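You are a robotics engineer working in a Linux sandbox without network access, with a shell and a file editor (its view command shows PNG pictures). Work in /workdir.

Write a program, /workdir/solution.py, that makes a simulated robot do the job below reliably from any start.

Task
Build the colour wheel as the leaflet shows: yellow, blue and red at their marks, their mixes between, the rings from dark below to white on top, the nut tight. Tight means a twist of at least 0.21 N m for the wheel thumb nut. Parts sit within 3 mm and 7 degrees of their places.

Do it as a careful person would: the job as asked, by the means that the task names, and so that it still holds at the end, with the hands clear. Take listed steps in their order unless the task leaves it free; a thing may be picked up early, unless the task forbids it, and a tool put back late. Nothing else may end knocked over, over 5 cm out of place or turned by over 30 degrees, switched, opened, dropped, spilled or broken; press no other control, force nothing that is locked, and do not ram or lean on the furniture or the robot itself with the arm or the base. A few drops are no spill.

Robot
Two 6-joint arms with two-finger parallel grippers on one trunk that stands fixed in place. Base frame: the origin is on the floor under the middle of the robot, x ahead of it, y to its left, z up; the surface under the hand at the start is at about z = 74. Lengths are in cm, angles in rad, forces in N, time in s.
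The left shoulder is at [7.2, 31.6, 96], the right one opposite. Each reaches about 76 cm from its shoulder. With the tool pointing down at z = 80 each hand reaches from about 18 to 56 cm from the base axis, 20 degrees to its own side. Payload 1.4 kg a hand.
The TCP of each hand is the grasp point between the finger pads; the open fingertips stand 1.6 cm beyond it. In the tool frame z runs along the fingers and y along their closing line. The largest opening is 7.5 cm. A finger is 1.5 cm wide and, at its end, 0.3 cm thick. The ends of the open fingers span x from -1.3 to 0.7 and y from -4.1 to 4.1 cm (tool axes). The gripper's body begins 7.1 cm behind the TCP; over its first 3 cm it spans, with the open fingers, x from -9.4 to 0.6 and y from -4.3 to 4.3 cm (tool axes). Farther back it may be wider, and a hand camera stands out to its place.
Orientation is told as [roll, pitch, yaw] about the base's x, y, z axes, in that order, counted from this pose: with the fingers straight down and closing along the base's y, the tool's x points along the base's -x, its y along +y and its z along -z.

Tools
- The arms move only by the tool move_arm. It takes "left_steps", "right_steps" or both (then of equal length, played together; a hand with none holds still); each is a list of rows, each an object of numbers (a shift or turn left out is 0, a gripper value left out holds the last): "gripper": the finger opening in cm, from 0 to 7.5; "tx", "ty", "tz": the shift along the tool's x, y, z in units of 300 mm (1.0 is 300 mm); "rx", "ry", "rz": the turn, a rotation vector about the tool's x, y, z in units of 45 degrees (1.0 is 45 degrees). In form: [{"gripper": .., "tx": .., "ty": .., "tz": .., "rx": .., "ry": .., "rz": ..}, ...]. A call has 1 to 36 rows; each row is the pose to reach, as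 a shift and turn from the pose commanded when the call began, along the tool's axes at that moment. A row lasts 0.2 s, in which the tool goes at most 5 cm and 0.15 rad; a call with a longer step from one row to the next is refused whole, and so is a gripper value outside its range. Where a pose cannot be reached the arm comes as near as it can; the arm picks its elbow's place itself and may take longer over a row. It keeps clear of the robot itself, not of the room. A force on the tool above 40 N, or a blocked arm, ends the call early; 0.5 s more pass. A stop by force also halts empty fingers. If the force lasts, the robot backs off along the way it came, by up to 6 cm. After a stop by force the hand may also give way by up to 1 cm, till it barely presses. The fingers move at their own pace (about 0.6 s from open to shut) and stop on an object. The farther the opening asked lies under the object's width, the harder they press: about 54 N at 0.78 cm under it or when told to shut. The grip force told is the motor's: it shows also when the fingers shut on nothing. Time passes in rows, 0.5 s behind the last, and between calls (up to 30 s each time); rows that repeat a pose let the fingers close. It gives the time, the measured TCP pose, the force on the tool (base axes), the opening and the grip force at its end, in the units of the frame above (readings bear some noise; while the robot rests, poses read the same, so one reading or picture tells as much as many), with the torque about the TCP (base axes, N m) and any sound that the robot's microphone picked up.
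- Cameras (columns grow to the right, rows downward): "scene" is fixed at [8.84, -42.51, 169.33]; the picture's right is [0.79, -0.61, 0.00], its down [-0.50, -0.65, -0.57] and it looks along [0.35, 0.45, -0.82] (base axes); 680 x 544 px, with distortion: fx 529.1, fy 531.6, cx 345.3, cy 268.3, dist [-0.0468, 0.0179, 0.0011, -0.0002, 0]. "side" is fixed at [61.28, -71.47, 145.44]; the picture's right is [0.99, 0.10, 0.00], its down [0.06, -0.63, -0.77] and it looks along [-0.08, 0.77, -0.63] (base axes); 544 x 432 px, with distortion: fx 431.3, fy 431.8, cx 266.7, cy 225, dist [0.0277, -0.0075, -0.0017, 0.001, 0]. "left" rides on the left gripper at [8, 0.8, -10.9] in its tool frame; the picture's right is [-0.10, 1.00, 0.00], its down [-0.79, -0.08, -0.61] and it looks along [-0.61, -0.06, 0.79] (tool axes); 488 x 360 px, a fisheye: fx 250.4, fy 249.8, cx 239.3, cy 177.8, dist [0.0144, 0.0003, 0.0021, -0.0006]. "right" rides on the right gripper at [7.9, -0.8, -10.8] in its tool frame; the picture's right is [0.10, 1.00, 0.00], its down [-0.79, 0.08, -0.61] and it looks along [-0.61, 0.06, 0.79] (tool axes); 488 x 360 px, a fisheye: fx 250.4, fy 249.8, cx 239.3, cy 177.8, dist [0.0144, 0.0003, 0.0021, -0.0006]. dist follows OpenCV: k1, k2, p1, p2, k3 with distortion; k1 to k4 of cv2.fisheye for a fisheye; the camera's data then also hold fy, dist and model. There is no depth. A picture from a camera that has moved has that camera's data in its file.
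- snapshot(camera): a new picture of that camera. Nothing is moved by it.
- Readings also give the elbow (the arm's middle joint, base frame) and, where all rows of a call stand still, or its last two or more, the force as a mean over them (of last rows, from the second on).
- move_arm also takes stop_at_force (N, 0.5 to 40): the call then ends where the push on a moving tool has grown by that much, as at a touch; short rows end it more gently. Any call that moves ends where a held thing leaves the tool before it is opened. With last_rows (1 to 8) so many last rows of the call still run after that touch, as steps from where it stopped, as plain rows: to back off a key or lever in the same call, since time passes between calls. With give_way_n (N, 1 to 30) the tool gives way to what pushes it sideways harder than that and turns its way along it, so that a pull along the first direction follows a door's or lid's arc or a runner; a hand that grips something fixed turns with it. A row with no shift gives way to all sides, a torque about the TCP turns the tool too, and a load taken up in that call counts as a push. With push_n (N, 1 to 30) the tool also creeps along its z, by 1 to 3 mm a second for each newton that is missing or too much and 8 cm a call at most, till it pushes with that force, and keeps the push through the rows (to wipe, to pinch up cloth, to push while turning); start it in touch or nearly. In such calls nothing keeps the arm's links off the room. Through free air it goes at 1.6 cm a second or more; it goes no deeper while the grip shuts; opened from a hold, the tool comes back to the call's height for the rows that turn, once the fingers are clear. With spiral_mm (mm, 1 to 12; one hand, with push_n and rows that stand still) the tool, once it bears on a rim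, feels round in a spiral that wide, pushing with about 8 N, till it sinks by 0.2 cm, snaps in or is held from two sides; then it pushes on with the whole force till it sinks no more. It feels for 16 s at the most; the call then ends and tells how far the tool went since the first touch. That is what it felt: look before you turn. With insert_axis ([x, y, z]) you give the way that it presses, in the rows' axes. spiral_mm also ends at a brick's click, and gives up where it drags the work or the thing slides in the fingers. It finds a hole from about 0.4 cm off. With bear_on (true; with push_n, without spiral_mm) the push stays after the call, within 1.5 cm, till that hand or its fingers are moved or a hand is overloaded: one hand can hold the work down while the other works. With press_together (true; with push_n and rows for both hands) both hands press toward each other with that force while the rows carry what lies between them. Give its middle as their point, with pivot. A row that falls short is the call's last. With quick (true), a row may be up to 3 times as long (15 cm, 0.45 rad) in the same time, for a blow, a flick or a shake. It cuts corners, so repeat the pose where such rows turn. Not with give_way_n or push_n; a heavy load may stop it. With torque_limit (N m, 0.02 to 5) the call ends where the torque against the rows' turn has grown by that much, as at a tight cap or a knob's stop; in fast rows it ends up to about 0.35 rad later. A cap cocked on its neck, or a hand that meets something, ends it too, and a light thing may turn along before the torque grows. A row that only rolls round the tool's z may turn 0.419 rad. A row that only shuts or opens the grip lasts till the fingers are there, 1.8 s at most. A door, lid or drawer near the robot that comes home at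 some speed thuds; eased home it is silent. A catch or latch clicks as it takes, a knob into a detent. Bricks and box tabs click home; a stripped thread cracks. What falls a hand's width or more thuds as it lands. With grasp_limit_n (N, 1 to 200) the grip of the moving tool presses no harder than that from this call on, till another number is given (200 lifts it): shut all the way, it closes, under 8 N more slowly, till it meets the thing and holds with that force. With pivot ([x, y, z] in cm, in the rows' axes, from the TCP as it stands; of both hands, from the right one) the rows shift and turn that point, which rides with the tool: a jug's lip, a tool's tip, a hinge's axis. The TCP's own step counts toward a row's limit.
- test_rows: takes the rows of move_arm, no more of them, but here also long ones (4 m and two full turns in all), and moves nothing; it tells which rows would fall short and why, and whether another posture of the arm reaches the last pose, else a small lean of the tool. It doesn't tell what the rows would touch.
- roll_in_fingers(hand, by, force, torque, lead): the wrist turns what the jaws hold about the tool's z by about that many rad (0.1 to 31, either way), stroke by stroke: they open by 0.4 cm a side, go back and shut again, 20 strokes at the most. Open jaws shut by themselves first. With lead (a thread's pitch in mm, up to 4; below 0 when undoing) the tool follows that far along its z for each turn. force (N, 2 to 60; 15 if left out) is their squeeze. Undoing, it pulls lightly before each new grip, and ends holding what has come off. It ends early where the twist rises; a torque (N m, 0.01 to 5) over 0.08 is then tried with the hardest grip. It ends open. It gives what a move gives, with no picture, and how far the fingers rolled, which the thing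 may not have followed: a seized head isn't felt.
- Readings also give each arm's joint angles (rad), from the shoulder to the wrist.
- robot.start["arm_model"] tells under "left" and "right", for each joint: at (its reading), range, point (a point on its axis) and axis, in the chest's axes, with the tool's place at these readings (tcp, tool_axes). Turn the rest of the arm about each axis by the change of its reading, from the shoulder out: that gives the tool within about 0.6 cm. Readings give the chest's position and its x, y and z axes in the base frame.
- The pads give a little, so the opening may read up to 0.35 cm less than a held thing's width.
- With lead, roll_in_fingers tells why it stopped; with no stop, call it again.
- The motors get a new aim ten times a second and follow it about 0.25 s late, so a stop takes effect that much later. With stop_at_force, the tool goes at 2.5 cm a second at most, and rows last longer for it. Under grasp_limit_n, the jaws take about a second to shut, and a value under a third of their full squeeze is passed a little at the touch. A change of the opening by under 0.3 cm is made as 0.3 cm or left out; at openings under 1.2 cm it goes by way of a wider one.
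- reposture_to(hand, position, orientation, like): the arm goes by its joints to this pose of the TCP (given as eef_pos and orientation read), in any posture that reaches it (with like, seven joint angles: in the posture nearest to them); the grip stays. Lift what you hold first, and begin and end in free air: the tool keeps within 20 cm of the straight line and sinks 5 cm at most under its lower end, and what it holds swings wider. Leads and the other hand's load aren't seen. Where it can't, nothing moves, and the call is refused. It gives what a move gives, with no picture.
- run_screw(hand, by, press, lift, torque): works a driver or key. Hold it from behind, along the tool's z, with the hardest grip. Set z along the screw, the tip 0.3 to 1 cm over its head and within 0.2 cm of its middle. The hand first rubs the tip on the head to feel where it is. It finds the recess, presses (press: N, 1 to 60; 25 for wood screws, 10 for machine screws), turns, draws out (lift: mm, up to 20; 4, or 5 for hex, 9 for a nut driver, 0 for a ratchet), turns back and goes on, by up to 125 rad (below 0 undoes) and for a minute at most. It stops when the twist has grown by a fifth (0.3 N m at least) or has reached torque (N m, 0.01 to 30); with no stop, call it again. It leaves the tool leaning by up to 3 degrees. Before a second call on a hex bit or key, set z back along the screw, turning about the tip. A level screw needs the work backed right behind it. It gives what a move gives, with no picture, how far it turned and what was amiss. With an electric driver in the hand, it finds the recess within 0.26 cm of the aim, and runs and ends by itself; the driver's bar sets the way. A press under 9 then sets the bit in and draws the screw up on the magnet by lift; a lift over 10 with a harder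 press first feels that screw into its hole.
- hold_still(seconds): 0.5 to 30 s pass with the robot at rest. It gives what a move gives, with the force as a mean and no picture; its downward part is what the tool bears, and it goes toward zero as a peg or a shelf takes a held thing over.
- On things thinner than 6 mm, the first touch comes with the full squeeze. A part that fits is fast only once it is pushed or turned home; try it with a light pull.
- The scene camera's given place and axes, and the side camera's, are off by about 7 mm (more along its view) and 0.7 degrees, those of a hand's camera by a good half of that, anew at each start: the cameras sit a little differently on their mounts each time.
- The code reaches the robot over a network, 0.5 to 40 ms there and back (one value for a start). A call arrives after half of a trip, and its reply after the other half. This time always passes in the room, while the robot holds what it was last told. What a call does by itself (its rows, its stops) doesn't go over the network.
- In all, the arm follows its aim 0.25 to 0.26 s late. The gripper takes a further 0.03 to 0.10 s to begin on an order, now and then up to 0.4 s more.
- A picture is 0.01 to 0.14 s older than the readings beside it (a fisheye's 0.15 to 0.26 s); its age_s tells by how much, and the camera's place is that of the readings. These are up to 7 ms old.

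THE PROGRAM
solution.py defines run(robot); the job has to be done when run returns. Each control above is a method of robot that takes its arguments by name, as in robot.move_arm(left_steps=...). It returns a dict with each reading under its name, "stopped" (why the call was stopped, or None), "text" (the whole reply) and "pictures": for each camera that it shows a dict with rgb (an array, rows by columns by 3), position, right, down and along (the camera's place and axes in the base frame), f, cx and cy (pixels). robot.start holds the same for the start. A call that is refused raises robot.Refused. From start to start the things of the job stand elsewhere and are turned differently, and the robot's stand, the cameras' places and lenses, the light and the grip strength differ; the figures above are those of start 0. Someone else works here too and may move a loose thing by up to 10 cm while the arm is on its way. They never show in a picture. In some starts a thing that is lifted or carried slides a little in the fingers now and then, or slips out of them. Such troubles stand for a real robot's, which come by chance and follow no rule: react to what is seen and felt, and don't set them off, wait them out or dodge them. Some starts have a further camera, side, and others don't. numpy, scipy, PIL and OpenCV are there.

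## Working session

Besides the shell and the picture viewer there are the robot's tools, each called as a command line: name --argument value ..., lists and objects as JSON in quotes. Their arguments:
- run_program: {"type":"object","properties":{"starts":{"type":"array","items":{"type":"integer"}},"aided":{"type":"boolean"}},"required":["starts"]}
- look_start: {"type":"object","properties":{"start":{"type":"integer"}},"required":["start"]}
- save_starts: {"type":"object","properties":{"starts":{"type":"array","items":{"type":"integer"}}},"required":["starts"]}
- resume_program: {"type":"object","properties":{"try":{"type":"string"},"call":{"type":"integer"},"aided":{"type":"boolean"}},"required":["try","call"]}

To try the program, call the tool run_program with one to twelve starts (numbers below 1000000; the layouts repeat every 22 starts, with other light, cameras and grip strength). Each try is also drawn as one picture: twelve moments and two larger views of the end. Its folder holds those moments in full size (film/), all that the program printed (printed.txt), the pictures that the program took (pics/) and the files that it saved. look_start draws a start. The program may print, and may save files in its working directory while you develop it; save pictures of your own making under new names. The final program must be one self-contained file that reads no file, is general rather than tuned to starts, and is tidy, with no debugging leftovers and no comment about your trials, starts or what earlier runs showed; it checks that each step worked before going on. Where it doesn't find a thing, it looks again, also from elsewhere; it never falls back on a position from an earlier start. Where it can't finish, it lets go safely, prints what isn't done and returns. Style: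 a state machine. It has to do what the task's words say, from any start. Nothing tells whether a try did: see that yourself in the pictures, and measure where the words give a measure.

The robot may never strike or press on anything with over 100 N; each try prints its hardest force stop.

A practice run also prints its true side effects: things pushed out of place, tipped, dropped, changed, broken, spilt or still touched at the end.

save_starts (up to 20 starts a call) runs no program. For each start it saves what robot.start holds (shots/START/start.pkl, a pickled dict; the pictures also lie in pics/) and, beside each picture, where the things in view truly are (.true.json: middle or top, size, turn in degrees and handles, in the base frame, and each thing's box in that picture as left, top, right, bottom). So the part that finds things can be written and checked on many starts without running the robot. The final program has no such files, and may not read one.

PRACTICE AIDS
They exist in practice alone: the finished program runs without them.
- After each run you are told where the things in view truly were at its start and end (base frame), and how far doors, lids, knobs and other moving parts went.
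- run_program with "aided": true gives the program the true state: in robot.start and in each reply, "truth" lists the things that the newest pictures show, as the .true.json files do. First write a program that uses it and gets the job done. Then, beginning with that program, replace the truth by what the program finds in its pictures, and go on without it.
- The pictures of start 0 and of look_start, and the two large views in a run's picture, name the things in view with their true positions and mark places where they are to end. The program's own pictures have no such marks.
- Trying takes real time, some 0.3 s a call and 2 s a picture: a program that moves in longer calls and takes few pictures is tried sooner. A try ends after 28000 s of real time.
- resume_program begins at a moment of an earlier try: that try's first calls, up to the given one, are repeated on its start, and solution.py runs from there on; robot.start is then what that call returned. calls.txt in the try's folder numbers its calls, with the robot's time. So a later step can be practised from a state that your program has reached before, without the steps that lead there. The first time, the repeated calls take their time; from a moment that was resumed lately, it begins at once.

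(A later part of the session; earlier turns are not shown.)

```bash
cd /workdir; cat src/p5_plan.py
```

```text
# ---------------------------------------------------------------------------- room to move, and grasps

def grid(xs, ys, zs):
    return np.array([[x, y, z] for x in xs for y in ys for z in zs], float)


FINGER_SKIN = np.array([[x, y, z] for z, thick in ((1.62, 0.2), (1, 0.3), (0.3, 0.4), (-0.5, 0.5), (-1.5, 0.7),
                                                   (-2.7, 1.2), (-4, 1.7), (-5.5, 2.4))
                        for x in np.linspace(0.85 * z - 1.8, 0.87, round(4 - 0.7 * z)) for y in (0.05, thick)])
HAND_BULK = np.r_[grid(np.linspace(-9.4, 0.95, 8), np.linspace(-6, 6, 9), [-6.5]),
                  grid([-9.4, 0.95], np.linspace(-5, 5, 7), [-8.3, -10.1]),
                  extrude(circle(3.3, 12), -13, -17) + [-4.4, 0, 0],
                  grid(np.linspace(0, 7, 6), [0], [-11.2]),
                  grid([7.3, 10.2], [-2.3, -0.8, 0.8, 2.3], [-11.8]), grid([8.7], [-2.3, -0.8, 0.8, 2.3], [-10.3])]


def finger_skin(opening):
    return np.r_[finger_points(FINGER_SKIN, 1, opening), finger_points(FINGER_SKIN, -1, opening)]


class Relief:
    """How high things stand on the table, once with a narrow and once with a wide berth round them."""
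    STEP, CORNER = 0.2, np.array([10.0, -85.0])

    def __init__(self, board, wheel, parts):
        self.narrow = np.full((400, 850), TABLE_Z, np.float32)
        self.add(extrude(oblong(0, 17, 45), 0, 91))                                       # the robot's own stand
        if board is not None:
            self.add(apply(board, extrude(oblong(0, *BOARD_HALF), 0, 0)))
            self.add(apply(board, extrude(oblong(BOARD_HALF[0] + 12, 7.5, 27), 0, 35)))   # the leaflet behind it
        if wheel is not None:
            self.add(apply(wheel, extrude(circle(DISC_RADIUS, 24), 0, 0)))
            self.add(apply(wheel, extrude(circle(0.6, 8), 0, POST_HEIGHT)))
            for angle in np.arange(12) * 30 * DEG:
                self.add(apply(wheel @ turn(UP * angle), extrude(oblong(PEG_RADIUS, 0.8, 0.4), 0, PEG_HEIGHT)))
        for part in parts:
            self.add(apply(wheel @ part.seat if part.fitted else part.T, part.corners))
        self.wide = cv2.dilate(self.narrow, cv2.getStructuringElement(cv2.MORPH_ELLIPSE, (13, 13)))

    def cells(self, points):
        return ((points[..., :2] - self.CORNER) / self.STEP).round().astype(np.int32)

    def add(self, points):
        mask = np.zeros(self.narrow.shape, np.uint8)
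        cv2.fillConvexPoly(mask, cv2.convexHull(np.ascontiguousarray(self.cells(points)[:, ::-1])), 1)
        np.maximum(self.narrow, points[:, 2].max(), out=self.narrow, where=mask > 0)

    def height(self, points, wide=False):
        cells = np.clip(self.cells(points), 0, np.array(self.narrow.shape) - 1)
        return (self.wide if wide else self.narrow)[cells[..., 0], cells[..., 1]]

    def headroom(self, T, points, wide=False):
        points = apply(T, points)
        return (points[:, 2] - self.height(points, wide)).min()


def route(arm, relief, goal, points):
    """The lowest way to a pose, up, across and down, on which these points of the hand clear everything."""
    start, end = arm.T, arm.solve(goal)[0]
    for z in min(start[2, 3], goal[2, 3]) + np.array([0, 2.5, 5, 8, 12, 17, 23]):
        a, b = (arm.solve(raised(T, z - T[2, 3]))[0] if z > T[2, 3] + 0.5 else q
                for T, q in ((start, arm.q), (goal, end)))
        if all(relief.headroom(arm.pose_at(q), points, wide=True) > 1.3
               for q in np.linspace(a, b, 3 * len(arm.leg(a, b)))):
            break
    stops = [arm.q, a, b, end]
    return [q for a, b in zip(stops, stops[1:]) if a is not b for q in arm.leg(a, b)]


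def facing(arm, target, spot, lean, roll=0.0):
    """The tool's pose in which the target lies at a spot given in tool axes."""
    R = tool_axes(heading(target - arm.shoulder), lean * DEG, roll * DEG)
    return pose(R, target - R @ spot)


def viewpoints(arm, relief, target, distances=(12, 17, 24, 34)):
    """Poses from which the hand camera sees a place, the nearest and steepest first."""
    for distance in distances:
        for lean in (5, 15, 25, 35, 45, -10):
            T = facing(arm, target, [4.5 - distance / 8, 0, distance], lean)
            if arm.solve(T)[1] > 1 and relief.headroom(T, np.r_[finger_skin(7.5), HAND_BULK], wide=True) > 1.5:
                yield T


def sighting_poses(arm, relief, target, count):
    """Widely differing poses from which the hand camera sees the wheel, in the order of a short tour."""
    found = []
    for _ in range(600):
        aside, lean, roll, *spot = RANDOM.uniform([-1.3, 0, -1.7, -3, -6, 13], [1.3, 0.8, 1.7, 8, 6, 21])
        R = tool_axes(heading(target - arm.shoulder) + aside, lean, roll - aside)
        T = pose(R, target - R @ spot)
        q, room = arm.solve(T)
        if room > 1.5 and relief.headroom(T, np.r_[finger_skin(7.5), HAND_BULK], wide=True) > 3.5:
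            found.append((q * [3, 2, 1, 1, 1, 0.5], T))
    chosen, tour = found[:1], []
    while len(chosen) < min(count, len(found)):
        chosen.append(max(found, key=lambda entry: min(norm(entry[0] - q) for q, _ in chosen)))
    while chosen:
        last = tour[-1] if tour else facing(arm, target, [0, 0, 0], 20)
        tour.append(chosen.pop(np.argmin([norm((T - last)[:3, :3]) for _, T in chosen]))[1])
    return tour


Grasp = namedtuple('Grasp', 'T width final cost')           # T: the tool in the part's axes; final: fit for the seat
Plan = namedtuple('Plan', 'cost arm grasp opening direct')  # direct: the part isn't set down on its way


def pinch(part, direction, lean, along=0.0, gap=0.4):
    """The tool in a part's axes, its lowest corner gap above the part's foot, and the width between its fingers."""
    R = tool_axes(0, lean)
    tip = FINGER_TIP[[0, 2]] @ R.T
    place = np.array([along - 0.8 * math.sin(lean), 0, gap - part.height / 2 - tip[:, 2].min()])
    outline = part.body.edges['point'] @ rot(UP * direction)
    ahead = outline[:, 0] - place[0]
    across = outline[(ahead < tip[1, 0] + 0.9) & (ahead > tip[0, 0] - 0.5 - 1.5 * math.tan(lean)), 1]
    place[1] = (across.min() + across.max()) / 2
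    return turn(UP * direction) @ pose(R, place), np.ptp(across)


def square_grasps(part):
    """Ways to hold a part for fitting it: a block by its inner and outer face, the nut with the wrist above it."""
    if part.round:
        ways = [(k * 15 * DEG, 0, 0.35) for k in range(24)]
    else:
        ways = [(side * 90 * DEG, along, gap) for side in (1, -1)
                for along, gap in ((0, 0.4), (0.5, 0.4), (-0.5, 0.4), (0, 0.75))]
    return [Grasp(pinch(part, direction, degrees * DEG, along, gap)[0], part.width,
                  part.name != 'nut' or 15 <= degrees <= 25, ((degrees - 10) / 25) ** 2 + 2 * abs(along) + 3 * gap - 1)
            for degrees in range(-15, 56, 5) for direction, along, gap in ways]


def fetching_grasps(part):
    """Further ways to hold a part, good only for bringing it to a better place."""
    found = []
    for degrees in range(0, 86, 5):
        for direction in np.arange(0, 360, 15):
            skew = 0 if part.round else abs((direction + 45) % 90 - 45)
            for along, gap in ((0, 0.4), (0, 0.8), (-0.5, 0.4), (-0.5, 0.8), (-1, 0.4), (-1, 0.8)):
                if skew <= 15 and (along == 0 or not part.round) and (along == 0 or degrees >= 30):
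                    cost = 1 + min(degrees, 50) / 40 + skew / 8 + 2 * along ** 2 + 2 * gap - 0.8
                    found.append(Grasp(*pinch(part, direction * DEG, degrees * DEG, along, gap), False, cost))
    return found


def strain(arm, T, rise=3.5):
    """A cost for working at a pose and above it: small in the middle of the arm's range, infinite outside."""
    q, room = arm.solve(T)
    if room > 0:
        room = min(room, arm.solve(raised(T, rise))[1])
    if room <= 0:
        return math.inf
    return 1.5 / (room + 0.1) + 0.15 * (q[4] - math.pi / 2) ** 2 + 0.05 * q[5] ** 2 + 0.25 * max(0, tilt_of(T) / DEG - 40)


def free_opening(relief, T, width, spares=(1.8, 1.3, 0.9)):
    """The opening with which the hand can stand round a part without touching anything else, if there is one."""
    if relief.headroom(T, HAND_BULK, wide=True) > 0.4:
        for opening in np.minimum(7.5, np.add(width, spares)):
            if opening >= width + min(spares) and min(relief.headroom(T, finger_skin(gap))
                                                      for gap in (opening + 0.4, width + 0.2)) > 0.1:
                return opening
    return None


def seating(arm, relief, wheel, part, hold):
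    """The cost of bringing a part to its seat with the tool at hold, and the part's pose on the wheel when let go."""
    if not part.round:
        T = wheel @ part.seat @ hold
        cost = strain(arm, T)
        return (cost if cost < math.inf and free_opening(relief, T, part.width, (0.6,)) else math.inf), part.seat
    rise = POST_HEIGHT + 2.5 - part.seat[2, 3]
    if part.name == 'nut':
        seat, sweep = nut_stroke(arm, raised(wheel @ part.seat, 1.5), hold)
        cost = strain(arm, seat @ hold, 2.5) + 2 * (MAX_SWEEP - sweep) if sweep > 50 * DEG else math.inf
        return cost, inv(wheel) @ seat
    seats = [turn(UP * k * 15 * DEG) @ part.seat for k in range(24)]
    costs = [strain(arm, wheel @ seat @ hold, rise) for seat in seats]
    for index in np.argsort(costs)[:4]:
        for fall in np.arange(0, 3.7 if costs[index] < math.inf else 0, 0.4):
            seat = raised(seats[index], fall)
            if relief.headroom(wheel @ seat @ hold, HAND_BULK, wide=True) > 0.5:
                return costs[index] + 0.15 * fall, seat
    return math.inf, part.seat


MAX_SWEEP = 120 * DEG


def nut_stroke(arm, nut, hold):
    """The nut's pose where a stroke of the hand begins, and how far the hand can turn it clockwise from there."""
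    middle = upright(nut[:3, 3], heading(nut[:3, 3] - arm.shoulder) - heading(hold[:3, 2]))
    for sweep in np.linspace(MAX_SWEEP, 0, 13):
        if min(arm.solve(middle @ turn(UP * side * sweep / 2) @ hold)[1] for side in (1, -1)) > 1.8:
            break
    return middle @ turn(UP * sweep / 2), sweep


def seat_options(arms, relief, wheel, part):
    """Each (cost, arm, grasp) with which the part can be brought to its seat, the cheapest first."""
    options, known = [], {}
    for index, grasp in enumerate(square_grasps(part)):
        for arm in arms if grasp.final else []:
            key = arm.hand, index // 24 if part.round else index
            if key not in known:
                known[key] = seating(arm, relief, wheel, part, grasp.T)[0]
            if known[key] < math.inf:
                options.append((grasp.cost + known[key], arm, grasp))
    return sorted(options, key=lambda option: option[0])


def picks(options, relief, T, count, shunned=()):
    """The cheapest of some (cost, arm, grasp) with which a part lying at T can be taken."""
    ranked = [(cost + strain(arm, T @ grasp.T) + 3 * sum(norm((T @ grasp.T - S)[:3, :3]) < 0.3 for S in shunned),
               arm, grasp) for cost, arm, grasp in options if arm.distance(T[:3, 3]) < 75]
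    found = []
    for cost, arm, grasp in sorted(ranked, key=lambda option: option[0]):
        opening = cost < math.inf and len(found) < count and free_opening(relief, T @ grasp.T, grasp.width)
        if opening:
            found.append(Plan(cost + max(0.0, grasp.width + 1.8 - opening), arm, grasp, opening, True))
    return sorted(found, key=lambda plan: plan.cost)


def clear_places(relief, part):
    """Places on the table or the board with nothing near, where the part could be set down."""
    around = np.c_[np.r_[circle(1.5, 6), circle(3.5, 12), circle(5.5, 20)], np.zeros(38)]
    for place in grid(np.arange(25, 60, 3), np.arange(-44, 57, 4), [0]):
        floor = relief.height(place + around, wide=True)
        if floor.max() < BOARD_Z + 0.1 and np.ptp(relief.height(place + around[:18], wide=True)) < 0.1:
            yield place + UP * (relief.height(place) + part.height / 2)


def stance(part, hold):
    """How a held part meets a level floor: flat, or tipped where the hand would otherwise lie too low."""
    T = turn(hold[:3, 1] * max(0.0, math.acos(-hold[2, 2]) - 45 * DEG))
    return raised(T, -part.height / 2 - apply(T, part.corners)[:, 2].min())


def staging(arm, relief, part, hold, width, finals):
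    """The cost of setting a held part down and taking it anew for its seat, and where it would lie."""
    held, places = stance(part, hold) @ hold, []
    finals = finals[:48 if part.round else 8]
    taker = finals[0][1] if finals else arm
    for place in clear_places(relief, part):
        yaw = heading(place - arm.shoulder) - heading(np.cross(held[:3, 1], UP))
        cost = strain(arm, upright(place, yaw) @ held) + norm(place - part.T[:3, 3]) / 30
        places.append((cost + abs(taker.distance(place) - 42) / 6, place, yaw))
    found = [(math.inf, None)]
    for _, place, yaw in sorted(places, key=lambda entry: entry[0])[:16:2]:
        for stop in (upright(place, yaw + k * 22.5 * DEG) for k in range(-4, 5, 4 if part.round else 1)):
            cost = strain(arm, stop @ held) + norm(place - part.T[:3, 3]) / 60
            if cost < math.inf and free_opening(relief, stop @ held, width):
                found.append((cost + min([plan.cost for plan in picks(finals, relief, stop, 1)] + [30]), stop))
    return min(found, key=lambda entry: entry[0])


def make_plan(arms, relief, part, finals, shunned):
    """How to take a part: straight to its seat if that goes well, else to a better place. None: out of reach."""
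    plans = picks(finals, relief, part.T, 4, shunned)
    if not plans or plans[0].cost > 6:
        options = [(grasp.cost, arm, grasp) for grasp in square_grasps(part) + fetching_grasps(part) for arm in arms]
        for plan in picks(options, relief, part.T, 6, shunned)[::3]:
            onward = staging(plan.arm, relief, part, plan.grasp.T, plan.grasp.width, finals)[0]
            plans.append(plan._replace(cost=plan.cost + 2 + onward, direct=False))
    return min((plan for plan in plans if plan.cost < math.inf), key=lambda plan: plan.cost, default=None)
```

```bash
cd /workdir; cat src/p6_job.py
```

```text
# ---------------------------------------------------------------------------- the job

WORK_DISTANCE = 38.5    # how far before the shoulders the wheel has to stand for all of it to be in reach
NUT_PITCH = 0.1


class Job:
    """The state machine: each state is a method that returns the next state."""

    def __init__(self, robot):
        self.robot = robot
        self.arms = [Arm(robot, hand) for hand in SIDE]
        self.parts = [Part(name) for name in LEAFLET_ORDER]
        self.bare_wheel = wheel_shape()
        self.wheel = self.home = self.board = self.scene = None
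        self.arm = self.part = self.plan = self.hold = None
        self.shunned, self.drags = [], 0

    def run(self, state):
        while state is not None:
            try:
                state = state()
            except Interrupted:
                state = self.recover

    # What is known, and how to get about in it.

    def relief(self, without=None):
        return Relief(self.board, self.wheel,
                      [part for part in self.parts if part is not without and (part.fitted or part.T is not None)])

    def built(self):
        return sum((part.body.moved(part.seat) for part in self.parts if part.fitted), self.bare_wheel)

    def park(self):
        if self.arm is not None:
            self.travel(self.arm, self.arm.rest, 7.5)
            self.arm = None

    def travel(self, arm, goal, opening=None):
        """Moves one arm, and what it holds, through free air; the other arm makes room first."""
        if arm is not self.arm:
            self.park()
        self.arm = arm
        points = np.r_[finger_skin(arm.opening), finger_skin(opening or 0), HAND_BULK]
        if self.hold is not None:
            points = np.r_[points, apply(inv(self.hold), self.part.body.edges['point'])]
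        arm.travel(route(arm, self.relief(None if self.hold is None else self.part), goal, points), opening)

    def sight_wheel(self, view, doubt):
        """The wheel's pose as this picture has it, or None."""
        fit = track_wheel(view, self.built(), self.wheel, doubt)
        if fit.support < 0.4:
            return None
        self.wheel = level(fit.T, DISC_Z)
        return fit.T

    def sight_part(self, view, part, doubt, starts=(np.eye(4),)):
        """Updates where a loose part lies; False if the picture doesn't show it there."""
        fit = track_part(view, part, part.T, doubt, starts)
        if fit.support < 0.55:
            return False
        part.T = fit.T
        floor = floor_under(apply(fit.T, part.corners), self.board)
        if tilt_of(fit.T) < 8 * DEG and abs(fit.T[2, 3] - part.height / 2 - floor.max()) < 0.5:
            part.T = level(fit.T, fit.T[2, 3])
        return True

    def sight_held(self, view):
        """Updates how the part sits in the fingers; False if the picture doesn't show it there."""
        camera, view.T = view.T, self.arm.mount
        fit = Fit(inv(self.hold), 0.0, 0)
        for doubt in ([0.2, 0.08, 0.2, 1 * DEG, 4 * DEG, 1 * DEG], [0.7, 0.15, 0.7, 4 * DEG, 15 * DEG, 4 * DEG]):
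            if fit.support < 0.65:
                fit = max(fit, track_part(view, self.part, inv(self.hold), np.array(doubt), rounds=(0.3, 0.2, 0.15)),
                          key=lambda fit: fit.support)
        view.cover(apply(fit.T, self.part.corners), 4)
        view.T = camera
        if fit.support > 0.45:
            self.hold = inv(fit.T)
        return fit.support > 0.45

    def let_go(self, spare, rise):
        """Eases off, opens the fingers by spare and lifts the hand."""
        arm = self.arm
        arm.follow([arm.q])
        self.part.T, self.hold = arm.T @ inv(self.hold), None
        arm.grip(arm.opening + spare)
        arm.slide(raised(arm.T, rise))

    # States.

    def begin(self):
        """Takes both arms out of the fixed camera's way."""
        for arm in self.arms:
            arm.travel(arm.leg(arm.q, arm.solve(arm.rest)[0]), 7.5)
        return self.survey

    def survey(self):
        """Finds the wheel, the board and the loose parts in the fixed camera's picture."""
        self.park()
        view = View(self.robot.snapshot(camera='scene')['pictures']['scene'])
        if self.scene is None:
            fit = find_wheel(view, self.bare_wheel)
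            white = white_of(view, fit.T)
            view.balance(white)
            fit = refine(view, self.bare_wheel, fit.T, spread(1, 1, 0.8, 5), level(fit.T, DISC_Z))
            self.wheel = level(fit.T, DISC_Z)
            view.T = self.wheel @ inv(fit.T) @ view.T
            self.board, self.scene = find_board(view).T, (view.T, white)
        view.T = self.scene[0]
        view.balance(self.scene[1])
        loose = [part for part in self.parts if not part.fitted]
        found = find_parts(view, loose, self.board, self.wheel)
        for part in loose:
            if part.name in found and (part.T is None or norm((found[part.name][1] - part.T)[:3, 3]) > 1.5):
                part.T = found[part.name][1]
        return self.calibrate if self.home is None else self.choose

    def calibrate(self):
        """Learns each arm's errors from pictures of the wheel."""
        for arm in self.arms:
            sightings, mounted = [], False
            for goal in sighting_poses(arm, self.relief(), self.wheel[:3, 3], 11):
                self.travel(arm, goal)
                mounted = mounted or arm.find_fingers()
                view = arm.look()
                fit = track_wheel(view, self.bare_wheel, self.wheel, 1.2 if len(sightings) < 3 else 0.5)
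                if fit.support > 0.45 and mounted:
                    arm.white = white_of(view, fit.T) if arm.white is None else arm.white
                    sightings.append((arm.q, self.wheel @ inv(fit.T) @ arm.T))
                    arm.calibrate(sightings)
        self.home = self.wheel
        return self.draw_wheel

    def move_wheel(self, place, width, height):
        """Grips the post, or the rings on it, and slides the wheel to a place."""
        way, middle = (place - self.wheel[:3, 3]) * [1, 1, 0], self.wheel[:3, 3] + UP * height
        arm = min(self.arms, key=lambda arm: arm.distance(middle))
        grip = facing(arm, middle, [-0.3, 0, 0.4], 40)
        self.travel(arm, raised(grip, 6), 7.5)
        seen = self.sight_wheel(arm.look(), 0.5)
        if seen is None:
            return False
        grip = facing(arm, apply(seen, UP * height), [-0.3, 0, 0.4], 40)
        arm.slide(grip)
        arm.grip(0)
        goal, force = shift(way) @ grip, unit(way) * 7 + 3 * UP
        for _ in range(4 if abs(arm.opening - width) < 0.5 else 0):
            arm.slide(goal, force=force, rest=1)
            miss = offset(goal, arm.T)[:3] * [1, 1, 0]
            if norm(miss) < 1.0:
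                break
            force = force + 2.5 * miss
        arm.follow([arm.q] * 3)
        self.wheel = shift(offset(arm.T, grip)[:3] * [1, 1, 0]) @ self.wheel
        arm.grip(7.5)
        arm.slide(raised(arm.T, 8))
        return self.sight_wheel(arm.look(), 1.0) is not None

    def draw_wheel(self):
        """Slides the wheel near enough for all of its pegs to be in reach."""
        x = np.mean([arm.shoulder[0] for arm in self.arms]) + WORK_DISTANCE
        self.move_wheel(np.array([x, self.wheel[1, 3], 0]), 0.95, 4.0)
        return self.choose

    def choose(self):
        """Takes up the leaflet's next step."""
        part = next((part for part in self.parts if not part.fitted), None)
        if part is not self.part:
            self.part, self.shunned, self.drags = part, [], 0
        return self.return_wheel if part is None else self.survey if part.T is None else self.inspect

    def inspect(self):
        """Looks at the part and its neighbours from close by."""
        part, relief = self.part, self.relief()
        place = part.T[:3, 3]
        arm = min(self.arms, key=lambda arm: arm.distance(place) - 5 * (arm is self.arm))
        self.travel(arm, next(viewpoints(arm, relief, place)), 7.5)
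        view = arm.look()
        for other in self.parts:
            if not other.fitted and other.T is not None and other is not part and norm(other.T[:3, 3] - place) < 10:
                self.sight_part(view, other, spread(0.7, 0.5, 10, 20), ways_of_lying(other))
        if not self.sight_part(view, part, spread(0.8, 0.5, 10, 22), ways_of_lying(part)):
            part.T = None
            return self.survey
        return self.decide

    def decide(self):
        """Plans the part's way to its seat; one that lies too far off is first drawn nearer."""
        corners = apply(self.part.T, self.part.corners)
        self.part.T = raised(self.part.T, np.clip((floor_under(corners, self.board, -1.0) - corners[:, 2]).max(), -0.3, 0.7))
        self.plan = make_plan(self.arms, self.relief(self.part), self.wheel, self.part, self.shunned)
        if (self.plan is None or self.plan.grasp.cost > 5) and self.drags < 4:
            return self.drag
        return self.pick if self.plan else self.finish

    def drag(self):
        """Draws the part toward the robot under the closed fingertips."""
        part = self.part
        self.drags += 1
        arm = min(self.arms, key=lambda arm: arm.distance(part.T[:3, 3]))
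        stroke = plan_drag(arm, self.relief(part), part)
        if stroke is None:
            return self.decide
        touch, way = stroke
        self.travel(arm, raised(part.T @ touch, 3), 0)
        before = part.T
        if not self.sight_part(arm.look(), part, spread(0.5, 0.4, 5, 8)):
            return self.inspect
        touch = shift((part.T - before)[:3, 3]) @ before @ touch
        arm.slide(touch)
        arm.follow([arm.q] * 2, force=-4 * UP)
        arm.slide(shift(way) @ touch, pace=0.6, force=-4 * UP + unit(way) * 2)
        part.T = shift(offset(arm.T, touch)[:3] * [1, 1, 0]) @ part.T
        arm.slide(raised(arm.T, 4))
        return self.inspect

    def pick(self):
        """Comes down on the part, correcting by sight, and lifts it."""
        part, (_, arm, grasp, opening, stop) = self.part, self.plan
        self.travel(arm, raised(part.T @ grasp.T, 3), opening)
        if not self.sight_part(arm.look(), part, spread(0.4, 0.4, 4, 5)):
            return self.inspect
        goal = part.T @ grasp.T
        arm.settle(goal, arm.senses(goal), 2.6)
        miss = offset(goal, arm.T)
        if norm(miss[:3]) > 0.35:
            arm.settle(nudge(goal, np.clip(miss, -0.6, 0.6)), arm.senses(goal), 2.6)
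        slip = offset(inv(arm.T) @ part.T, inv(grasp.T)) * [1, 0, 1, 0, 1, 0]
        arm.grip(0)
        self.hold = inv(nudge(inv(grasp.T), slip))
        if abs(arm.opening - grasp.width + 0.15) > (0.45 if grasp.final else 0.8):
            self.shunned.append(arm.T)
            self.let_go(1.5, 4)
            return self.inspect
        arm.slide(raised(arm.T, 3))
        if not self.sight_held(arm.look()):
            self.hold = grasp.T
        if stop is not None:
            return self.set_down
        return self.fit_nut if part.name == 'nut' else self.fit_ring if part.round else self.fit_block

    def set_down(self):
        """Puts the part down where it can be taken anew."""
        arm, stop = self.arm, self.plan.stop
        self.travel(arm, raised(stop, 2.5) @ self.hold)
        self.sight_held(arm.look())
        arm.slide(raised(stop, -0.3) @ self.hold, pace=0.5, force=-1.5 * UP)
        self.let_go(1.5, 3)
        self.part.T = level(self.part.T, stop[2, 3])
        return self.inspect

    def sight_seat(self, seat):
        """Looks at the held part and the wheel together; gives the seat's pose, or None."""
        view = self.arm.look()
        held = self.sight_held(view)
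        wheel = self.sight_wheel(view, 0.3)
        return wheel @ seat if held and wheel is not None else None

    def thread(self, seat, hover, entry):
        """Lines the held part up over its peg or post and lets it down to entry; True once it has gone in.

        The seat is given in the wheel's axes, the heights are counted from it.
        """
        arm = self.arm
        aimed = self.wheel @ raised(seat, hover) @ self.hold
        self.travel(arm, raised(aimed, 2))
        senses = arm.senses(aimed)
        for _ in range(8):
            arm.settle(aimed, senses)
            seen = self.sight_seat(seat)
            if seen is None:
                return False
            miss = offset(seen @ shift(UP * hover) @ self.hold, arm.T)
            aimed = nudge(aimed, miss)
            if norm(miss[:3]) > 0.6 or norm(miss[3:]) > 3 * DEG:
                continue
            arm.settle(raised(aimed, entry - hover), senses)
            if self.height_over(seen) > entry + 0.12:
                arm.follow([arm.q] * 2, force=-4 * UP)
            if self.height_over(seen) < entry + 0.12:
                return seen
        return False

    def height_over(self, seat):
        return apply(inv(seat), (self.arm.T @ inv(self.hold))[:3, 3])[2]

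    def fit_block(self):
        """Puts the block on its peg and presses it down."""
        arm = self.arm
        seat = self.thread(self.part.seat, 2.2, 0.85)
        if seat is False:
            return self.finish
        arm.slide(raised(arm.T, -0.2 - self.height_over(seat)), pace=0.4, force=-2 * UP)
        self.let_go(0.7, 3.5)
        return self.check

    def check(self):
        """Makes sure by sight that the part sits in its place."""
        part = self.part
        view = self.arm.look()
        wheel = self.sight_wheel(view, 0.3)
        if wheel is not None and self.sight_part(view, part, spread(0.3, 0.5, 4, 4)):
            miss = offset(inv(wheel) @ part.T, part.seat)
            part.fitted = norm(miss[:3]) < 0.3
        return self.choose

    def fit_ring(self):
        """Lines the ring up over the post, and lets it down as far as the hand can go."""
        arm, part = self.arm, self.part
        release = seating(arm, self.relief(part), self.wheel, part, self.hold, part.width)[1]
        top = level(release, POST_HEIGHT + part.height / 2)
        seat = self.thread(top, 0.7, -0.6)
        if seat is False:
            return self.finish
        arm.slide(raised(arm.T, release[2, 3] - top[2, 3] - self.height_over(seat)), pace=0.5)
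        self.let_go(1.5, 3)
        part.T = self.wheel @ part.seat
        return self.check

    def fit_nut(self):
        return self.finish

    def return_wheel(self):
        return self.finish

    def recover(self):
        return self.finish

    def finish(self):
        missing = [part.name for part in self.parts if not part.fitted]
        if missing:
            print('Not done:', ', '.join(missing))
        return None


def run(robot):
    job = Job(robot)
    job.run(job.begin)
```

```bash
cd /workdir; cat dev/shim.py; echo ------; cat dev/c4.py; echo -----; cat dev/c5.py; echo; echo ----; cat dev/c1.py; echo ---; cat dev/t15.py; echo ---; cat dev/base.py; echo; cat dev/show.py
```

```text
# ======== development shim ========
import pickle, time, traceback, os
np.set_printoptions(precision=2, suppress=True, linewidth=200)
_LOG = open('log.txt', 'w'); _REC = []; _N = dict(calls=0, pics=0, t=0.0); _U = np.array([1, 1, 1, DEG, DEG, DEG]); _CMD = []; _STATES = {}
def log(*a, force=False):
    if force or not DEV.get('quiet') or 'REPLY' in str(a[0]) or 'Trace' in str(a[0]): print(*a, file=_LOG, flush=True)
class _Robot:
    def __init__(s, r): s.r = r; s.start = r.start; s.Refused = r.Refused
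    def __getattr__(s, name):
        f = getattr(s.r, name)
        def g(**k):
            try: rep = f(**k)
            except s.Refused as e:
                log('  REFUSED', name, e); raise
            _N['calls'] += 1
            if name == 'snapshot':
                _N['pics'] += 1; p = dict(rep['pictures'][k['camera']]); _N['last'] = len(_PICS); _PICS.append((_N['calls'], k['camera'], p))
            else:
                _N['t'] = rep.get('t', _N['t'])
                extra = [l for l in rep['text'].split('\n') if l.strip() and not any(l.startswith(p) for p in ('t:', 'left_', 'right_', 'chest', 'left joints allow', 'right joints allow'))]
                if name == 'reposture_to': log('  RESYNC', k['hand'])
                if rep['stopped'] or extra: log('  REPLY', name, rep['stopped'], extra)
            return rep
        return g
_PICS = []
def _wrapfit(name):
    f = globals()[name]
    def g(view, what, T, *a, **k):
        fit = f(view, what, T, *a, **k)
        nm = what.name if name == 'track_part' else 'wheel'
        _REC.append(dict(i=len(_REC), pic=_N['last'], cam=view.T.copy(), name=nm, prior=T, T=fit.T, sup=fit.support, blind=np.packbits(view.blind > 0),
                         fitted=[p.name for p in _JOB.parts if p.fitted], args=a, kw=k, white=getattr(_JOB.arm, 'white', None)))
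        log(f'   #{len(_REC)-1} {nm} {fit.support:.2f}/{fit.count}', offset(fit.T, T) / _U)
        return fit
    globals()[name] = g
_wrapfit('track_part'); _wrapfit('track_wheel')
_fp = find_parts
def find_parts(*a):
    global track_part
    keep = track_part; track_part = _tp
    try: r = _fp(*a)
    finally: track_part = keep
    log('   found', {k: (round(float(s), 2), T[:2, 3].round().tolist()) for k, (s, T) in r.items()})
    return r
_tp = track_part.__closure__[[c.cell_contents for c in track_part.__closure__].index(next(c.cell_contents for c in track_part.__closure__ if callable(c.cell_contents)))].cell_contents
_follow = Arm.follow
def follow(s, path, *a, **k):
    q0, aim0, lead0 = s.q, s.aim, s.lead.copy()
    try: _follow(s, path, *a, **k)
    finally:
        _CMD.append(dict(hand=s.hand, q0=q0, aim0=aim0, path=np.array(path), aim=s.aim, q=s.q, lead=lead0, force=k.get('force'), call=_N['calls'], reply={k: v for k, v in s.reply.items() if k not in ('pictures', 'text')}))
        log(f"  c{_N['calls']} {s.hand[0]} n{len(path)} at", s.T[:3, 3], 'miss', offset(s.T, s.pose_at(path[-1])) / _U, *(['F', np.array(k['force'])] if k.get('force') is not None else []), f'op{s.opening:.2f}')
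Arm.follow = follow
_grip = Arm.grip
def grip(s, *a, **k):
    _grip(s, *a, **k); log(f"  c{_N['calls']} grip", a, f'op{s.opening:.2f}', s.reply[s.hand + '_finger_force'])
Arm.grip = grip
_ss = Job.sight_seat
def sight_seat(s, seat):
    r = _ss(s, seat)
    if r is not None: log('   MISS', offset(inv(r) @ s.arm.T @ inv(s.hold), np.eye(4)) / _U)
    return r
Job.sight_seat = sight_seat
_ho = Job.height_over
def height_over(s, seat):
    r = _ho(s, seat)
    if _N.get('ho') != _N['calls']: log('   OVER', offset(inv(seat) @ s.arm.T @ inv(s.hold), np.eye(4)) / _U)
    _N['ho'] = _N['calls']; return r
Job.height_over = height_over
def _save():
    for c, cam, p in _PICS:
        if not isinstance(p['rgb'], bytes): p['rgb'] = cv2.imencode('.png', np.asarray(p['rgb']), [cv2.IMWRITE_PNG_COMPRESSION, 1])[1].tobytes()
    pickle.dump(dict(rec=_REC, pics=_PICS, cmd=_CMD, states=_STATES), open('rec.pkl', 'wb'))
def _freeze(job):
    d = {k: v for k, v in job.__dict__.items() if k not in ('robot', 'arms', 'parts', 'bare_wheel', 'arm', 'part', 'plan')}
    d['_arms'] = [{k: v for k, v in a.__dict__.items() if k not in ('robot', 'reply')} for a in job.arms]
    d['_parts'] = [{k: v for k, v in p.__dict__.items() if k not in ('body', 'shape', 'seat', 'corners', 'colour', 'width', 'height')} for p in job.parts]
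    d['_arm'] = job.arm and job.arm.hand; d['_part'] = job.part and job.part.name
    d['_plan'] = job.plan and (job.plan.cost, job.plan.arm.hand, tuple(job.plan.grasp)) + tuple(job.plan[3:])
    return pickle.dumps(d)
def _thaw(job, blob):
    d = pickle.loads(blob); arms = {a.hand: a for a in job.arms}
    for a, x in zip(job.arms, d.pop('_arms')): a.__dict__.update(x); a.astray = x.get('astray', False)
    saved = {x['name']: x for x in d.pop('_parts')}; job.parts = [p for p in job.parts if p.name in saved]
    for p in job.parts: p.__dict__.update(saved[p.name])
    job.arm = arms.get(d.pop('_arm')); job.part = {p.name: p for p in job.parts}.get(d.pop('_part')); pl = d.pop('_plan')
    job.plan = pl and Plan(pl[0], arms[pl[1]], Grasp(*pl[2]), *pl[3:]); job.__dict__.update(d)
def _wrapstate(name):
    f = getattr(Job, name)
    def g(s):
        _STATES.setdefault(_N['calls'], (name, _freeze(s)))
        extra = ''
        if name == 'pick': extra = f'{s.plan.arm.hand} cost{s.plan.cost:.1f} lean{math.asin(-s.plan.grasp.T[2,0])/DEG:.0f} final{s.plan.grasp.final} op{s.plan.opening:.1f} stop{None if s.plan.stop is None else s.plan.stop[:2,3]} at{s.part.T[:3,3]} tilt{tilt_of(s.part.T)/DEG:.0f}'
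        log(f"S {name} {s.part and s.part.name} c{_N['calls']} t{_N['t']:.0f}", extra)
        _N['states'] = _N.get('states', 0) + 1
        if _N['states'] > DEV.get('max_states', 400) or (name == 'inspect' and s.part.name == DEV.get('until')): raise KeyboardInterrupt
        return f(s)
    g.__name__ = name; g.__wrapped__ = f
    setattr(Job, name, g)
DEV = {}
#CONFIG#
for _n in 'begin survey calibrate draw_wheel choose inspect decide drag pick set_down fit_block fit_ring fit_nut tighten check return_wheel recover finish search find_wheel review lose'.split():
    if hasattr(Job, _n): _wrapstate(_n)
def run(robot):
    global _JOB
    _JOB = job = Job(_Robot(robot)); state = job.begin
    if 'resume' in DEV:
        run_, call = DEV['resume']; name, blob = pickle.load(open(f'/workdir/runs/{run_}/rec.pkl', 'rb'))['states'][call]
        _thaw(job, blob); _N['calls'] = DEV.get('call', call); state = getattr(job, DEV.get('state', name))
    if 'call' in DEV:
        for a in job.arms: a.aim, a.astray = None, True; a.read(robot.start)
    if 'setup' in DEV: DEV['setup'](job)
    try: job.run(state)
    except KeyboardInterrupt: log('CUT')
    except Exception: log(traceback.format_exc()); print(traceback.format_exc()[-600:])
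    finally: log('END', _N); _save()
------
def _nut(s):
    arm,part=s.arm,s.part
    top=shift(UP*(POST_HEIGHT+part.height/2))
    yaw0=heading(s.wheel[:3,3]-arm.shoulder)-heading((s.wheel@s.hold)[:3,2])
    s.seat0=top@turn(UP*yaw0)
    seat=s.seat0@turn(UP*55*DEG);hover=.7
    aimed=s.wheel@raised(seat,hover)@s.hold
    s.travel(arm,raised(aimed,2));senses=arm.senses(aimed)
    for _ in range(6):
        arm.settle(aimed,senses);seen=s.sight_seat(seat)
        miss=offset(seen@shift(UP*hover)@s.hold,arm.T);aimed=nudge(aimed,miss)
        if norm(miss[:3])>.6: continue
        arm.settle(raised(aimed,-1.1),senses);s.height_over(seen)
        N=raised(seen,-.3)
        arm.follow([arm.solve(N@turn(UP*-110*DEG*a)@s.hold)[0] for a in eased(22)],force=-3*UP)
        if s.height_over(seen)<-.3: break
        arm.slide(raised(arm.T,2));arm.follow([arm.solve(raised(N,2)@turn(UP*-110*DEG*(1-a))@s.hold)[0] for a in eased(22)])
    s.seen=seen
    return s.tighten
def _rep(arm): return (arm.aim-arm.q)*1000,arm.reply[arm.hand+'_torque'],arm.reply[arm.hand+'_ft_force'],round(arm.opening,2)
def _tighten(s):
    arm=s.arm;hold=s.hold;W=s.wheel;z=s.height_over(s.seen);last=[]
    def at(a,z): return arm.solve(W@raised(s.seat0,z)@turn(UP*a*DEG)@hold)[0]
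    global _LOG
    keep=_LOG
    for k in range(DEV['strokes']):
        _LOG=open(os.devnull,'w')
        if k: arm.follow([at(55-110*a,z) for a in eased(20)],force=-(3 if k<3 else 1)*UP)
        rep=_rep(arm)
        arm.follow([arm.q]);arm.grip(4.6)
        view=arm.look();N=W@raised(s.seat0,z)@turn(UP*-55*DEG)
        f=track_part(view,s.part,N,spread(.3,.3,2,1));view.cover(apply(f.T,s.part.corners),3);w=s.sight_wheel(view,.3)
        g=refine(view,Part('white').body,w@Part('white').seat,spread(.2,.2,.5,1),reaches=(5,3,2,2));gap=(f.T-g.T)[2,3]-1.5
        _LOG=keep;log(k,f'gap {gap:.2f} sup {f.support:.2f} {g.support:.2f}',(inv(w)@f.T)[:3,3],f'yaw {heading(w[:3,0])/DEG:.1f}',*rep)
        _LOG=open(os.devnull,'w')
        W=pose(W[:3,:3],np.r_[f.T[:2,3],W[2,3]]);z=f.T[2,3]-(W@s.seat0)[2,3];last.append(gap)
        arm.follow([at(-55+110*a,z) for a in eased(20)])
        _LOG=keep
        if len(last)>3 and max(last[-3:])<.1: break
        _LOG=open(os.devnull,'w');arm.grip(0,10);_LOG=keep
    s.z=z;s.W=W
    return s.check
def _check(s):
    arm=s.arm;hold=s.hold
    def at(a): return arm.solve(s.W@raised(s.seat0,s.z)@turn(UP*a*DEG)@hold)[0]
    arm.grip(0);global _LOG
    keep=_LOG
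    for a in list(range(53,25,-2))+list(range(27,70,3)):
        _LOG=open(os.devnull,'w');arm.follow([at(a)]);_LOG=keep
        log(a,round(heading((inv(s.W@s.seat0)@arm.T@inv(hold))[:3,0])/DEG,1),*_rep(arm),[l for l in arm.reply['text'].split('\n') if 'sound' in l or 'crack' in l])
    arm.follow([arm.q]);arm.grip(5);w=s.sight_wheel(arm.look(),.5);log('yaw',heading(w[:3,0])/DEG)
    return s.finish
def _setup(job):
    for p in job.parts: p.fitted|=p.name=='white'
Job.fit_nut=_nut;Job.tighten=_tighten;Job.check=_check
DEV.update(resume=('011_start1',469),state='choose',setup=_setup,max_states=16,strokes=45)
-----
def _rep(arm): return ((arm.aim-arm.q)*1000).round().astype(int),arm.reply[arm.hand+'_torque'],arm.reply[arm.hand+'_ft_force'],round(arm.opening,2)
def _exp(s):
    arm=s.arm;hold=s.hold;arm.resync()
    N=s.wheel@shift(UP*8.8)@turn(UP*(heading((inv(s.wheel)@arm.T@inv(hold))[:3,0])))
    N=track_part(arm.look(),s.part,N,spread(.3,.3,1,1)).T;N=level(N,N[2,3])
    arm.slide(N@hold);arm.grip(0);DEV['quiet']=1
    def ang(): return -heading((inv(N)@arm.T@inv(hold))[:3,0])
    def to(a): arm.follow([arm.solve(N@turn(-UP*a)@hold)[0]],rest=2)
    lead=.04
    for k in range(90):
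        a=ang();to(a+lead)
        if k%4==0 or ang()-a<.025: log(k,f'lead {lead:.2f} ang {ang()/DEG:.1f}',*_rep(arm),force=True)
        if ang()-a<.008: lead+=.015
        if lead>.2 or ang()>130*DEG: break
    for k in range(14):
        a=ang();to(a-.01*(k+1));log(k,f'back ang {ang()/DEG:.1f}',*_rep(arm),force=True)
    DEV['quiet']=0
    arm.follow([arm.q]);arm.grip(5);w=s.sight_wheel(arm.look(),.5);log('yaw',heading(w[:3,0])/DEG)
    return s.finish
Job.exp=_exp
DEV.update(resume=('016_start1',483),call=601,state='exp')

----
DEV.update(until='nut',max_states=200)
---
exec(open('/workdir/dev/base.py').read())
L=pickle.load(open('/workdir/dev/lay.pkl','rb'))
class R: start=pickle.load(open('/workdir/shots/0/start.pkl','rb'))
arms=[Arm(R,h) for h in SIDE]
for n in range(int(sys.argv[1]),20,2):
    W,B,D=L[n];B=upright([W[0,3]+1.5,W[1,3],BOARD_Z],0);P=[Part(k) for k in LEAFLET_ORDER];W=W.copy();W[0,3]=45;out=[];t=time.time()
    for p in P:
        p.T=D[p.name]
        if p.name=='nut': p.T[2,3]=75.9
    for p in P:
        rel=Relief(B,W,[o for o in P if o is not p]);fin=seat_options(arms,rel,W,p)
        pl=make_plan(arms,rel,p,fin,[]);d=min(norm((p.T[:3,3]-s)[:2]) for s in SHOULDER.values())
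        if pl is None: out.append(f'[{p.name}!{d:.0f},t{tilt_of(p.T)/DEG:.0f},{len(fin)}]')
        elif tilt_of(p.T@pl.grasp.T)>42*DEG or pl.cost>12 or p.name=='nut':
            G=p.T@pl.grasp.T;out.append(f"{p.name[:3]}:{pl.arm.hand[0]}L{tilt_of(G)/DEG:.0f}a{heading(np.cross(pl.grasp.T[:3,1],UP))/DEG:.0f}m{pl.arm.solve(G)[1]:.1f}c{pl.cost:.0f}{'' if pl.direct else '>'}")
        elif not pl.direct: out.append('>')
        p.fitted=True
    print(n,f'y{W[1,3]:.0f} {time.time()-t:.0f}s',*out,flush=True)
---
import glob
for f in sorted(glob.glob('/workdir/src/p[0-9]*.py')): exec(compile(open(f).read(),f,'exec'))
import pickle,json,time,sys
from PIL import Image
np.set_printoptions(precision=2,suppress=True,linewidth=170)
def readT(r,h): return pose(Rotation.from_euler('xyz',r[h+'_orientation']).as_matrix()@TOOL_DOWN,r[h+'_eef_pos'])
def loadlog(run): return pickle.load(open(f'/workdir/runs/{run}/log.pkl','rb'))
def truth(n): return {t['name'].split()[0]:t for t in json.load(open(f'/workdir/shots/{n}/pics/000_scene.true.json'))['things']}
def draw(v,items,sc=2,box=None,dim=True):
    im=cv2.resize(v.rgb,None,fx=sc,fy=sc,interpolation=cv2.INTER_CUBIC)
    if dim: im[cv2.resize(v.blind,None,fx=sc,fy=sc)>0]//=2
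    for sh,T in items:
        e=sh.seen(apply(inv(T),v.eye))
        for u,k in zip(v.project(apply(T,e['point'])),e['kind']):
            cv2.circle(im,tuple(((u+.5)*sc-.5).round().astype(int).tolist()),1,[(0,255,0),(255,0,255),(0,255,255),(255,0,0),(0,0,255)][k],-1)
    return im
def mont(ims,cols,out='/workdir/v/a.png'):
    h=max(i.shape[0] for i in ims);w=max(i.shape[1] for i in ims);W=np.zeros((h*((len(ims)+cols-1)//cols),w*cols,3),np.uint8)
    for k,i in enumerate(ims): W[h*(k//cols):h*(k//cols)+i.shape[0],w*(k%cols):w*(k%cols)+i.shape[1]]=i
    Image.fromarray(W).save(out)
def crop(im,uv,sc,half=110):
    p=cv2.copyMakeBorder(im,600,600,600,600,cv2.BORDER_CONSTANT);x,y=(np.clip(uv*sc,-300,np.array(im.shape[1::-1])+300)+600).astype(int);return p[y-half:y+half,x-half:x+half].copy()
def label(im,t): cv2.putText(im,t,(2,13),0,.45,(255,255,255),3);cv2.putText(im,t,(2,13),0,.45,(0,0,0),1);return im

# show.py run cols scale idx...   (idx: fit record numbers, or pN for a plain picture by call number)
exec(open('/workdir/dev/base.py').read())
D=pickle.load(open(f'/workdir/runs/{sys.argv[1]}/rec.pkl','rb'));ims=[];sc=float(sys.argv[3]);WS=wheel_shape()
def pic(i):
    p=dict(D['pics'][i][2]);p['rgb']=cv2.imdecode(np.frombuffer(p['rgb'],np.uint8),1);return View(p)
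for a in sys.argv[4:]:
    if a[0]=='p':
        i=min(range(len(D['pics'])),key=lambda i:abs(D['pics'][i][0]-int(a[1:])));ims.append(label(cv2.resize(pic(i).rgb,None,fx=sc,fy=sc,interpolation=cv2.INTER_CUBIC),a));continue
    z=a[0]=='z';r=D['rec'][int(a.lstrip('z'))];v=pic(r['pic']);v.T=r['cam'];v.blind=np.unpackbits(r['blind'])[:v.blind.size].reshape(v.blind.shape).astype(np.float32)
    sh=sum((Part(n).body.moved(Part(n).seat) for n in r['fitted']),WS) if r['name']=='wheel' else Part(r['name']).shape
    im=draw(v,[(sh,r['T'])],sc*(2.5 if z else 1),dim=False)
    if z: im=crop(im,v.project(r['T'][:3,3]),sc*2.5,int(180*sc))
    ims.append(label(im,f"#{a} {r['name']} {r['sup']:.2f}"))
mont(ims,int(sys.argv[2]))
```

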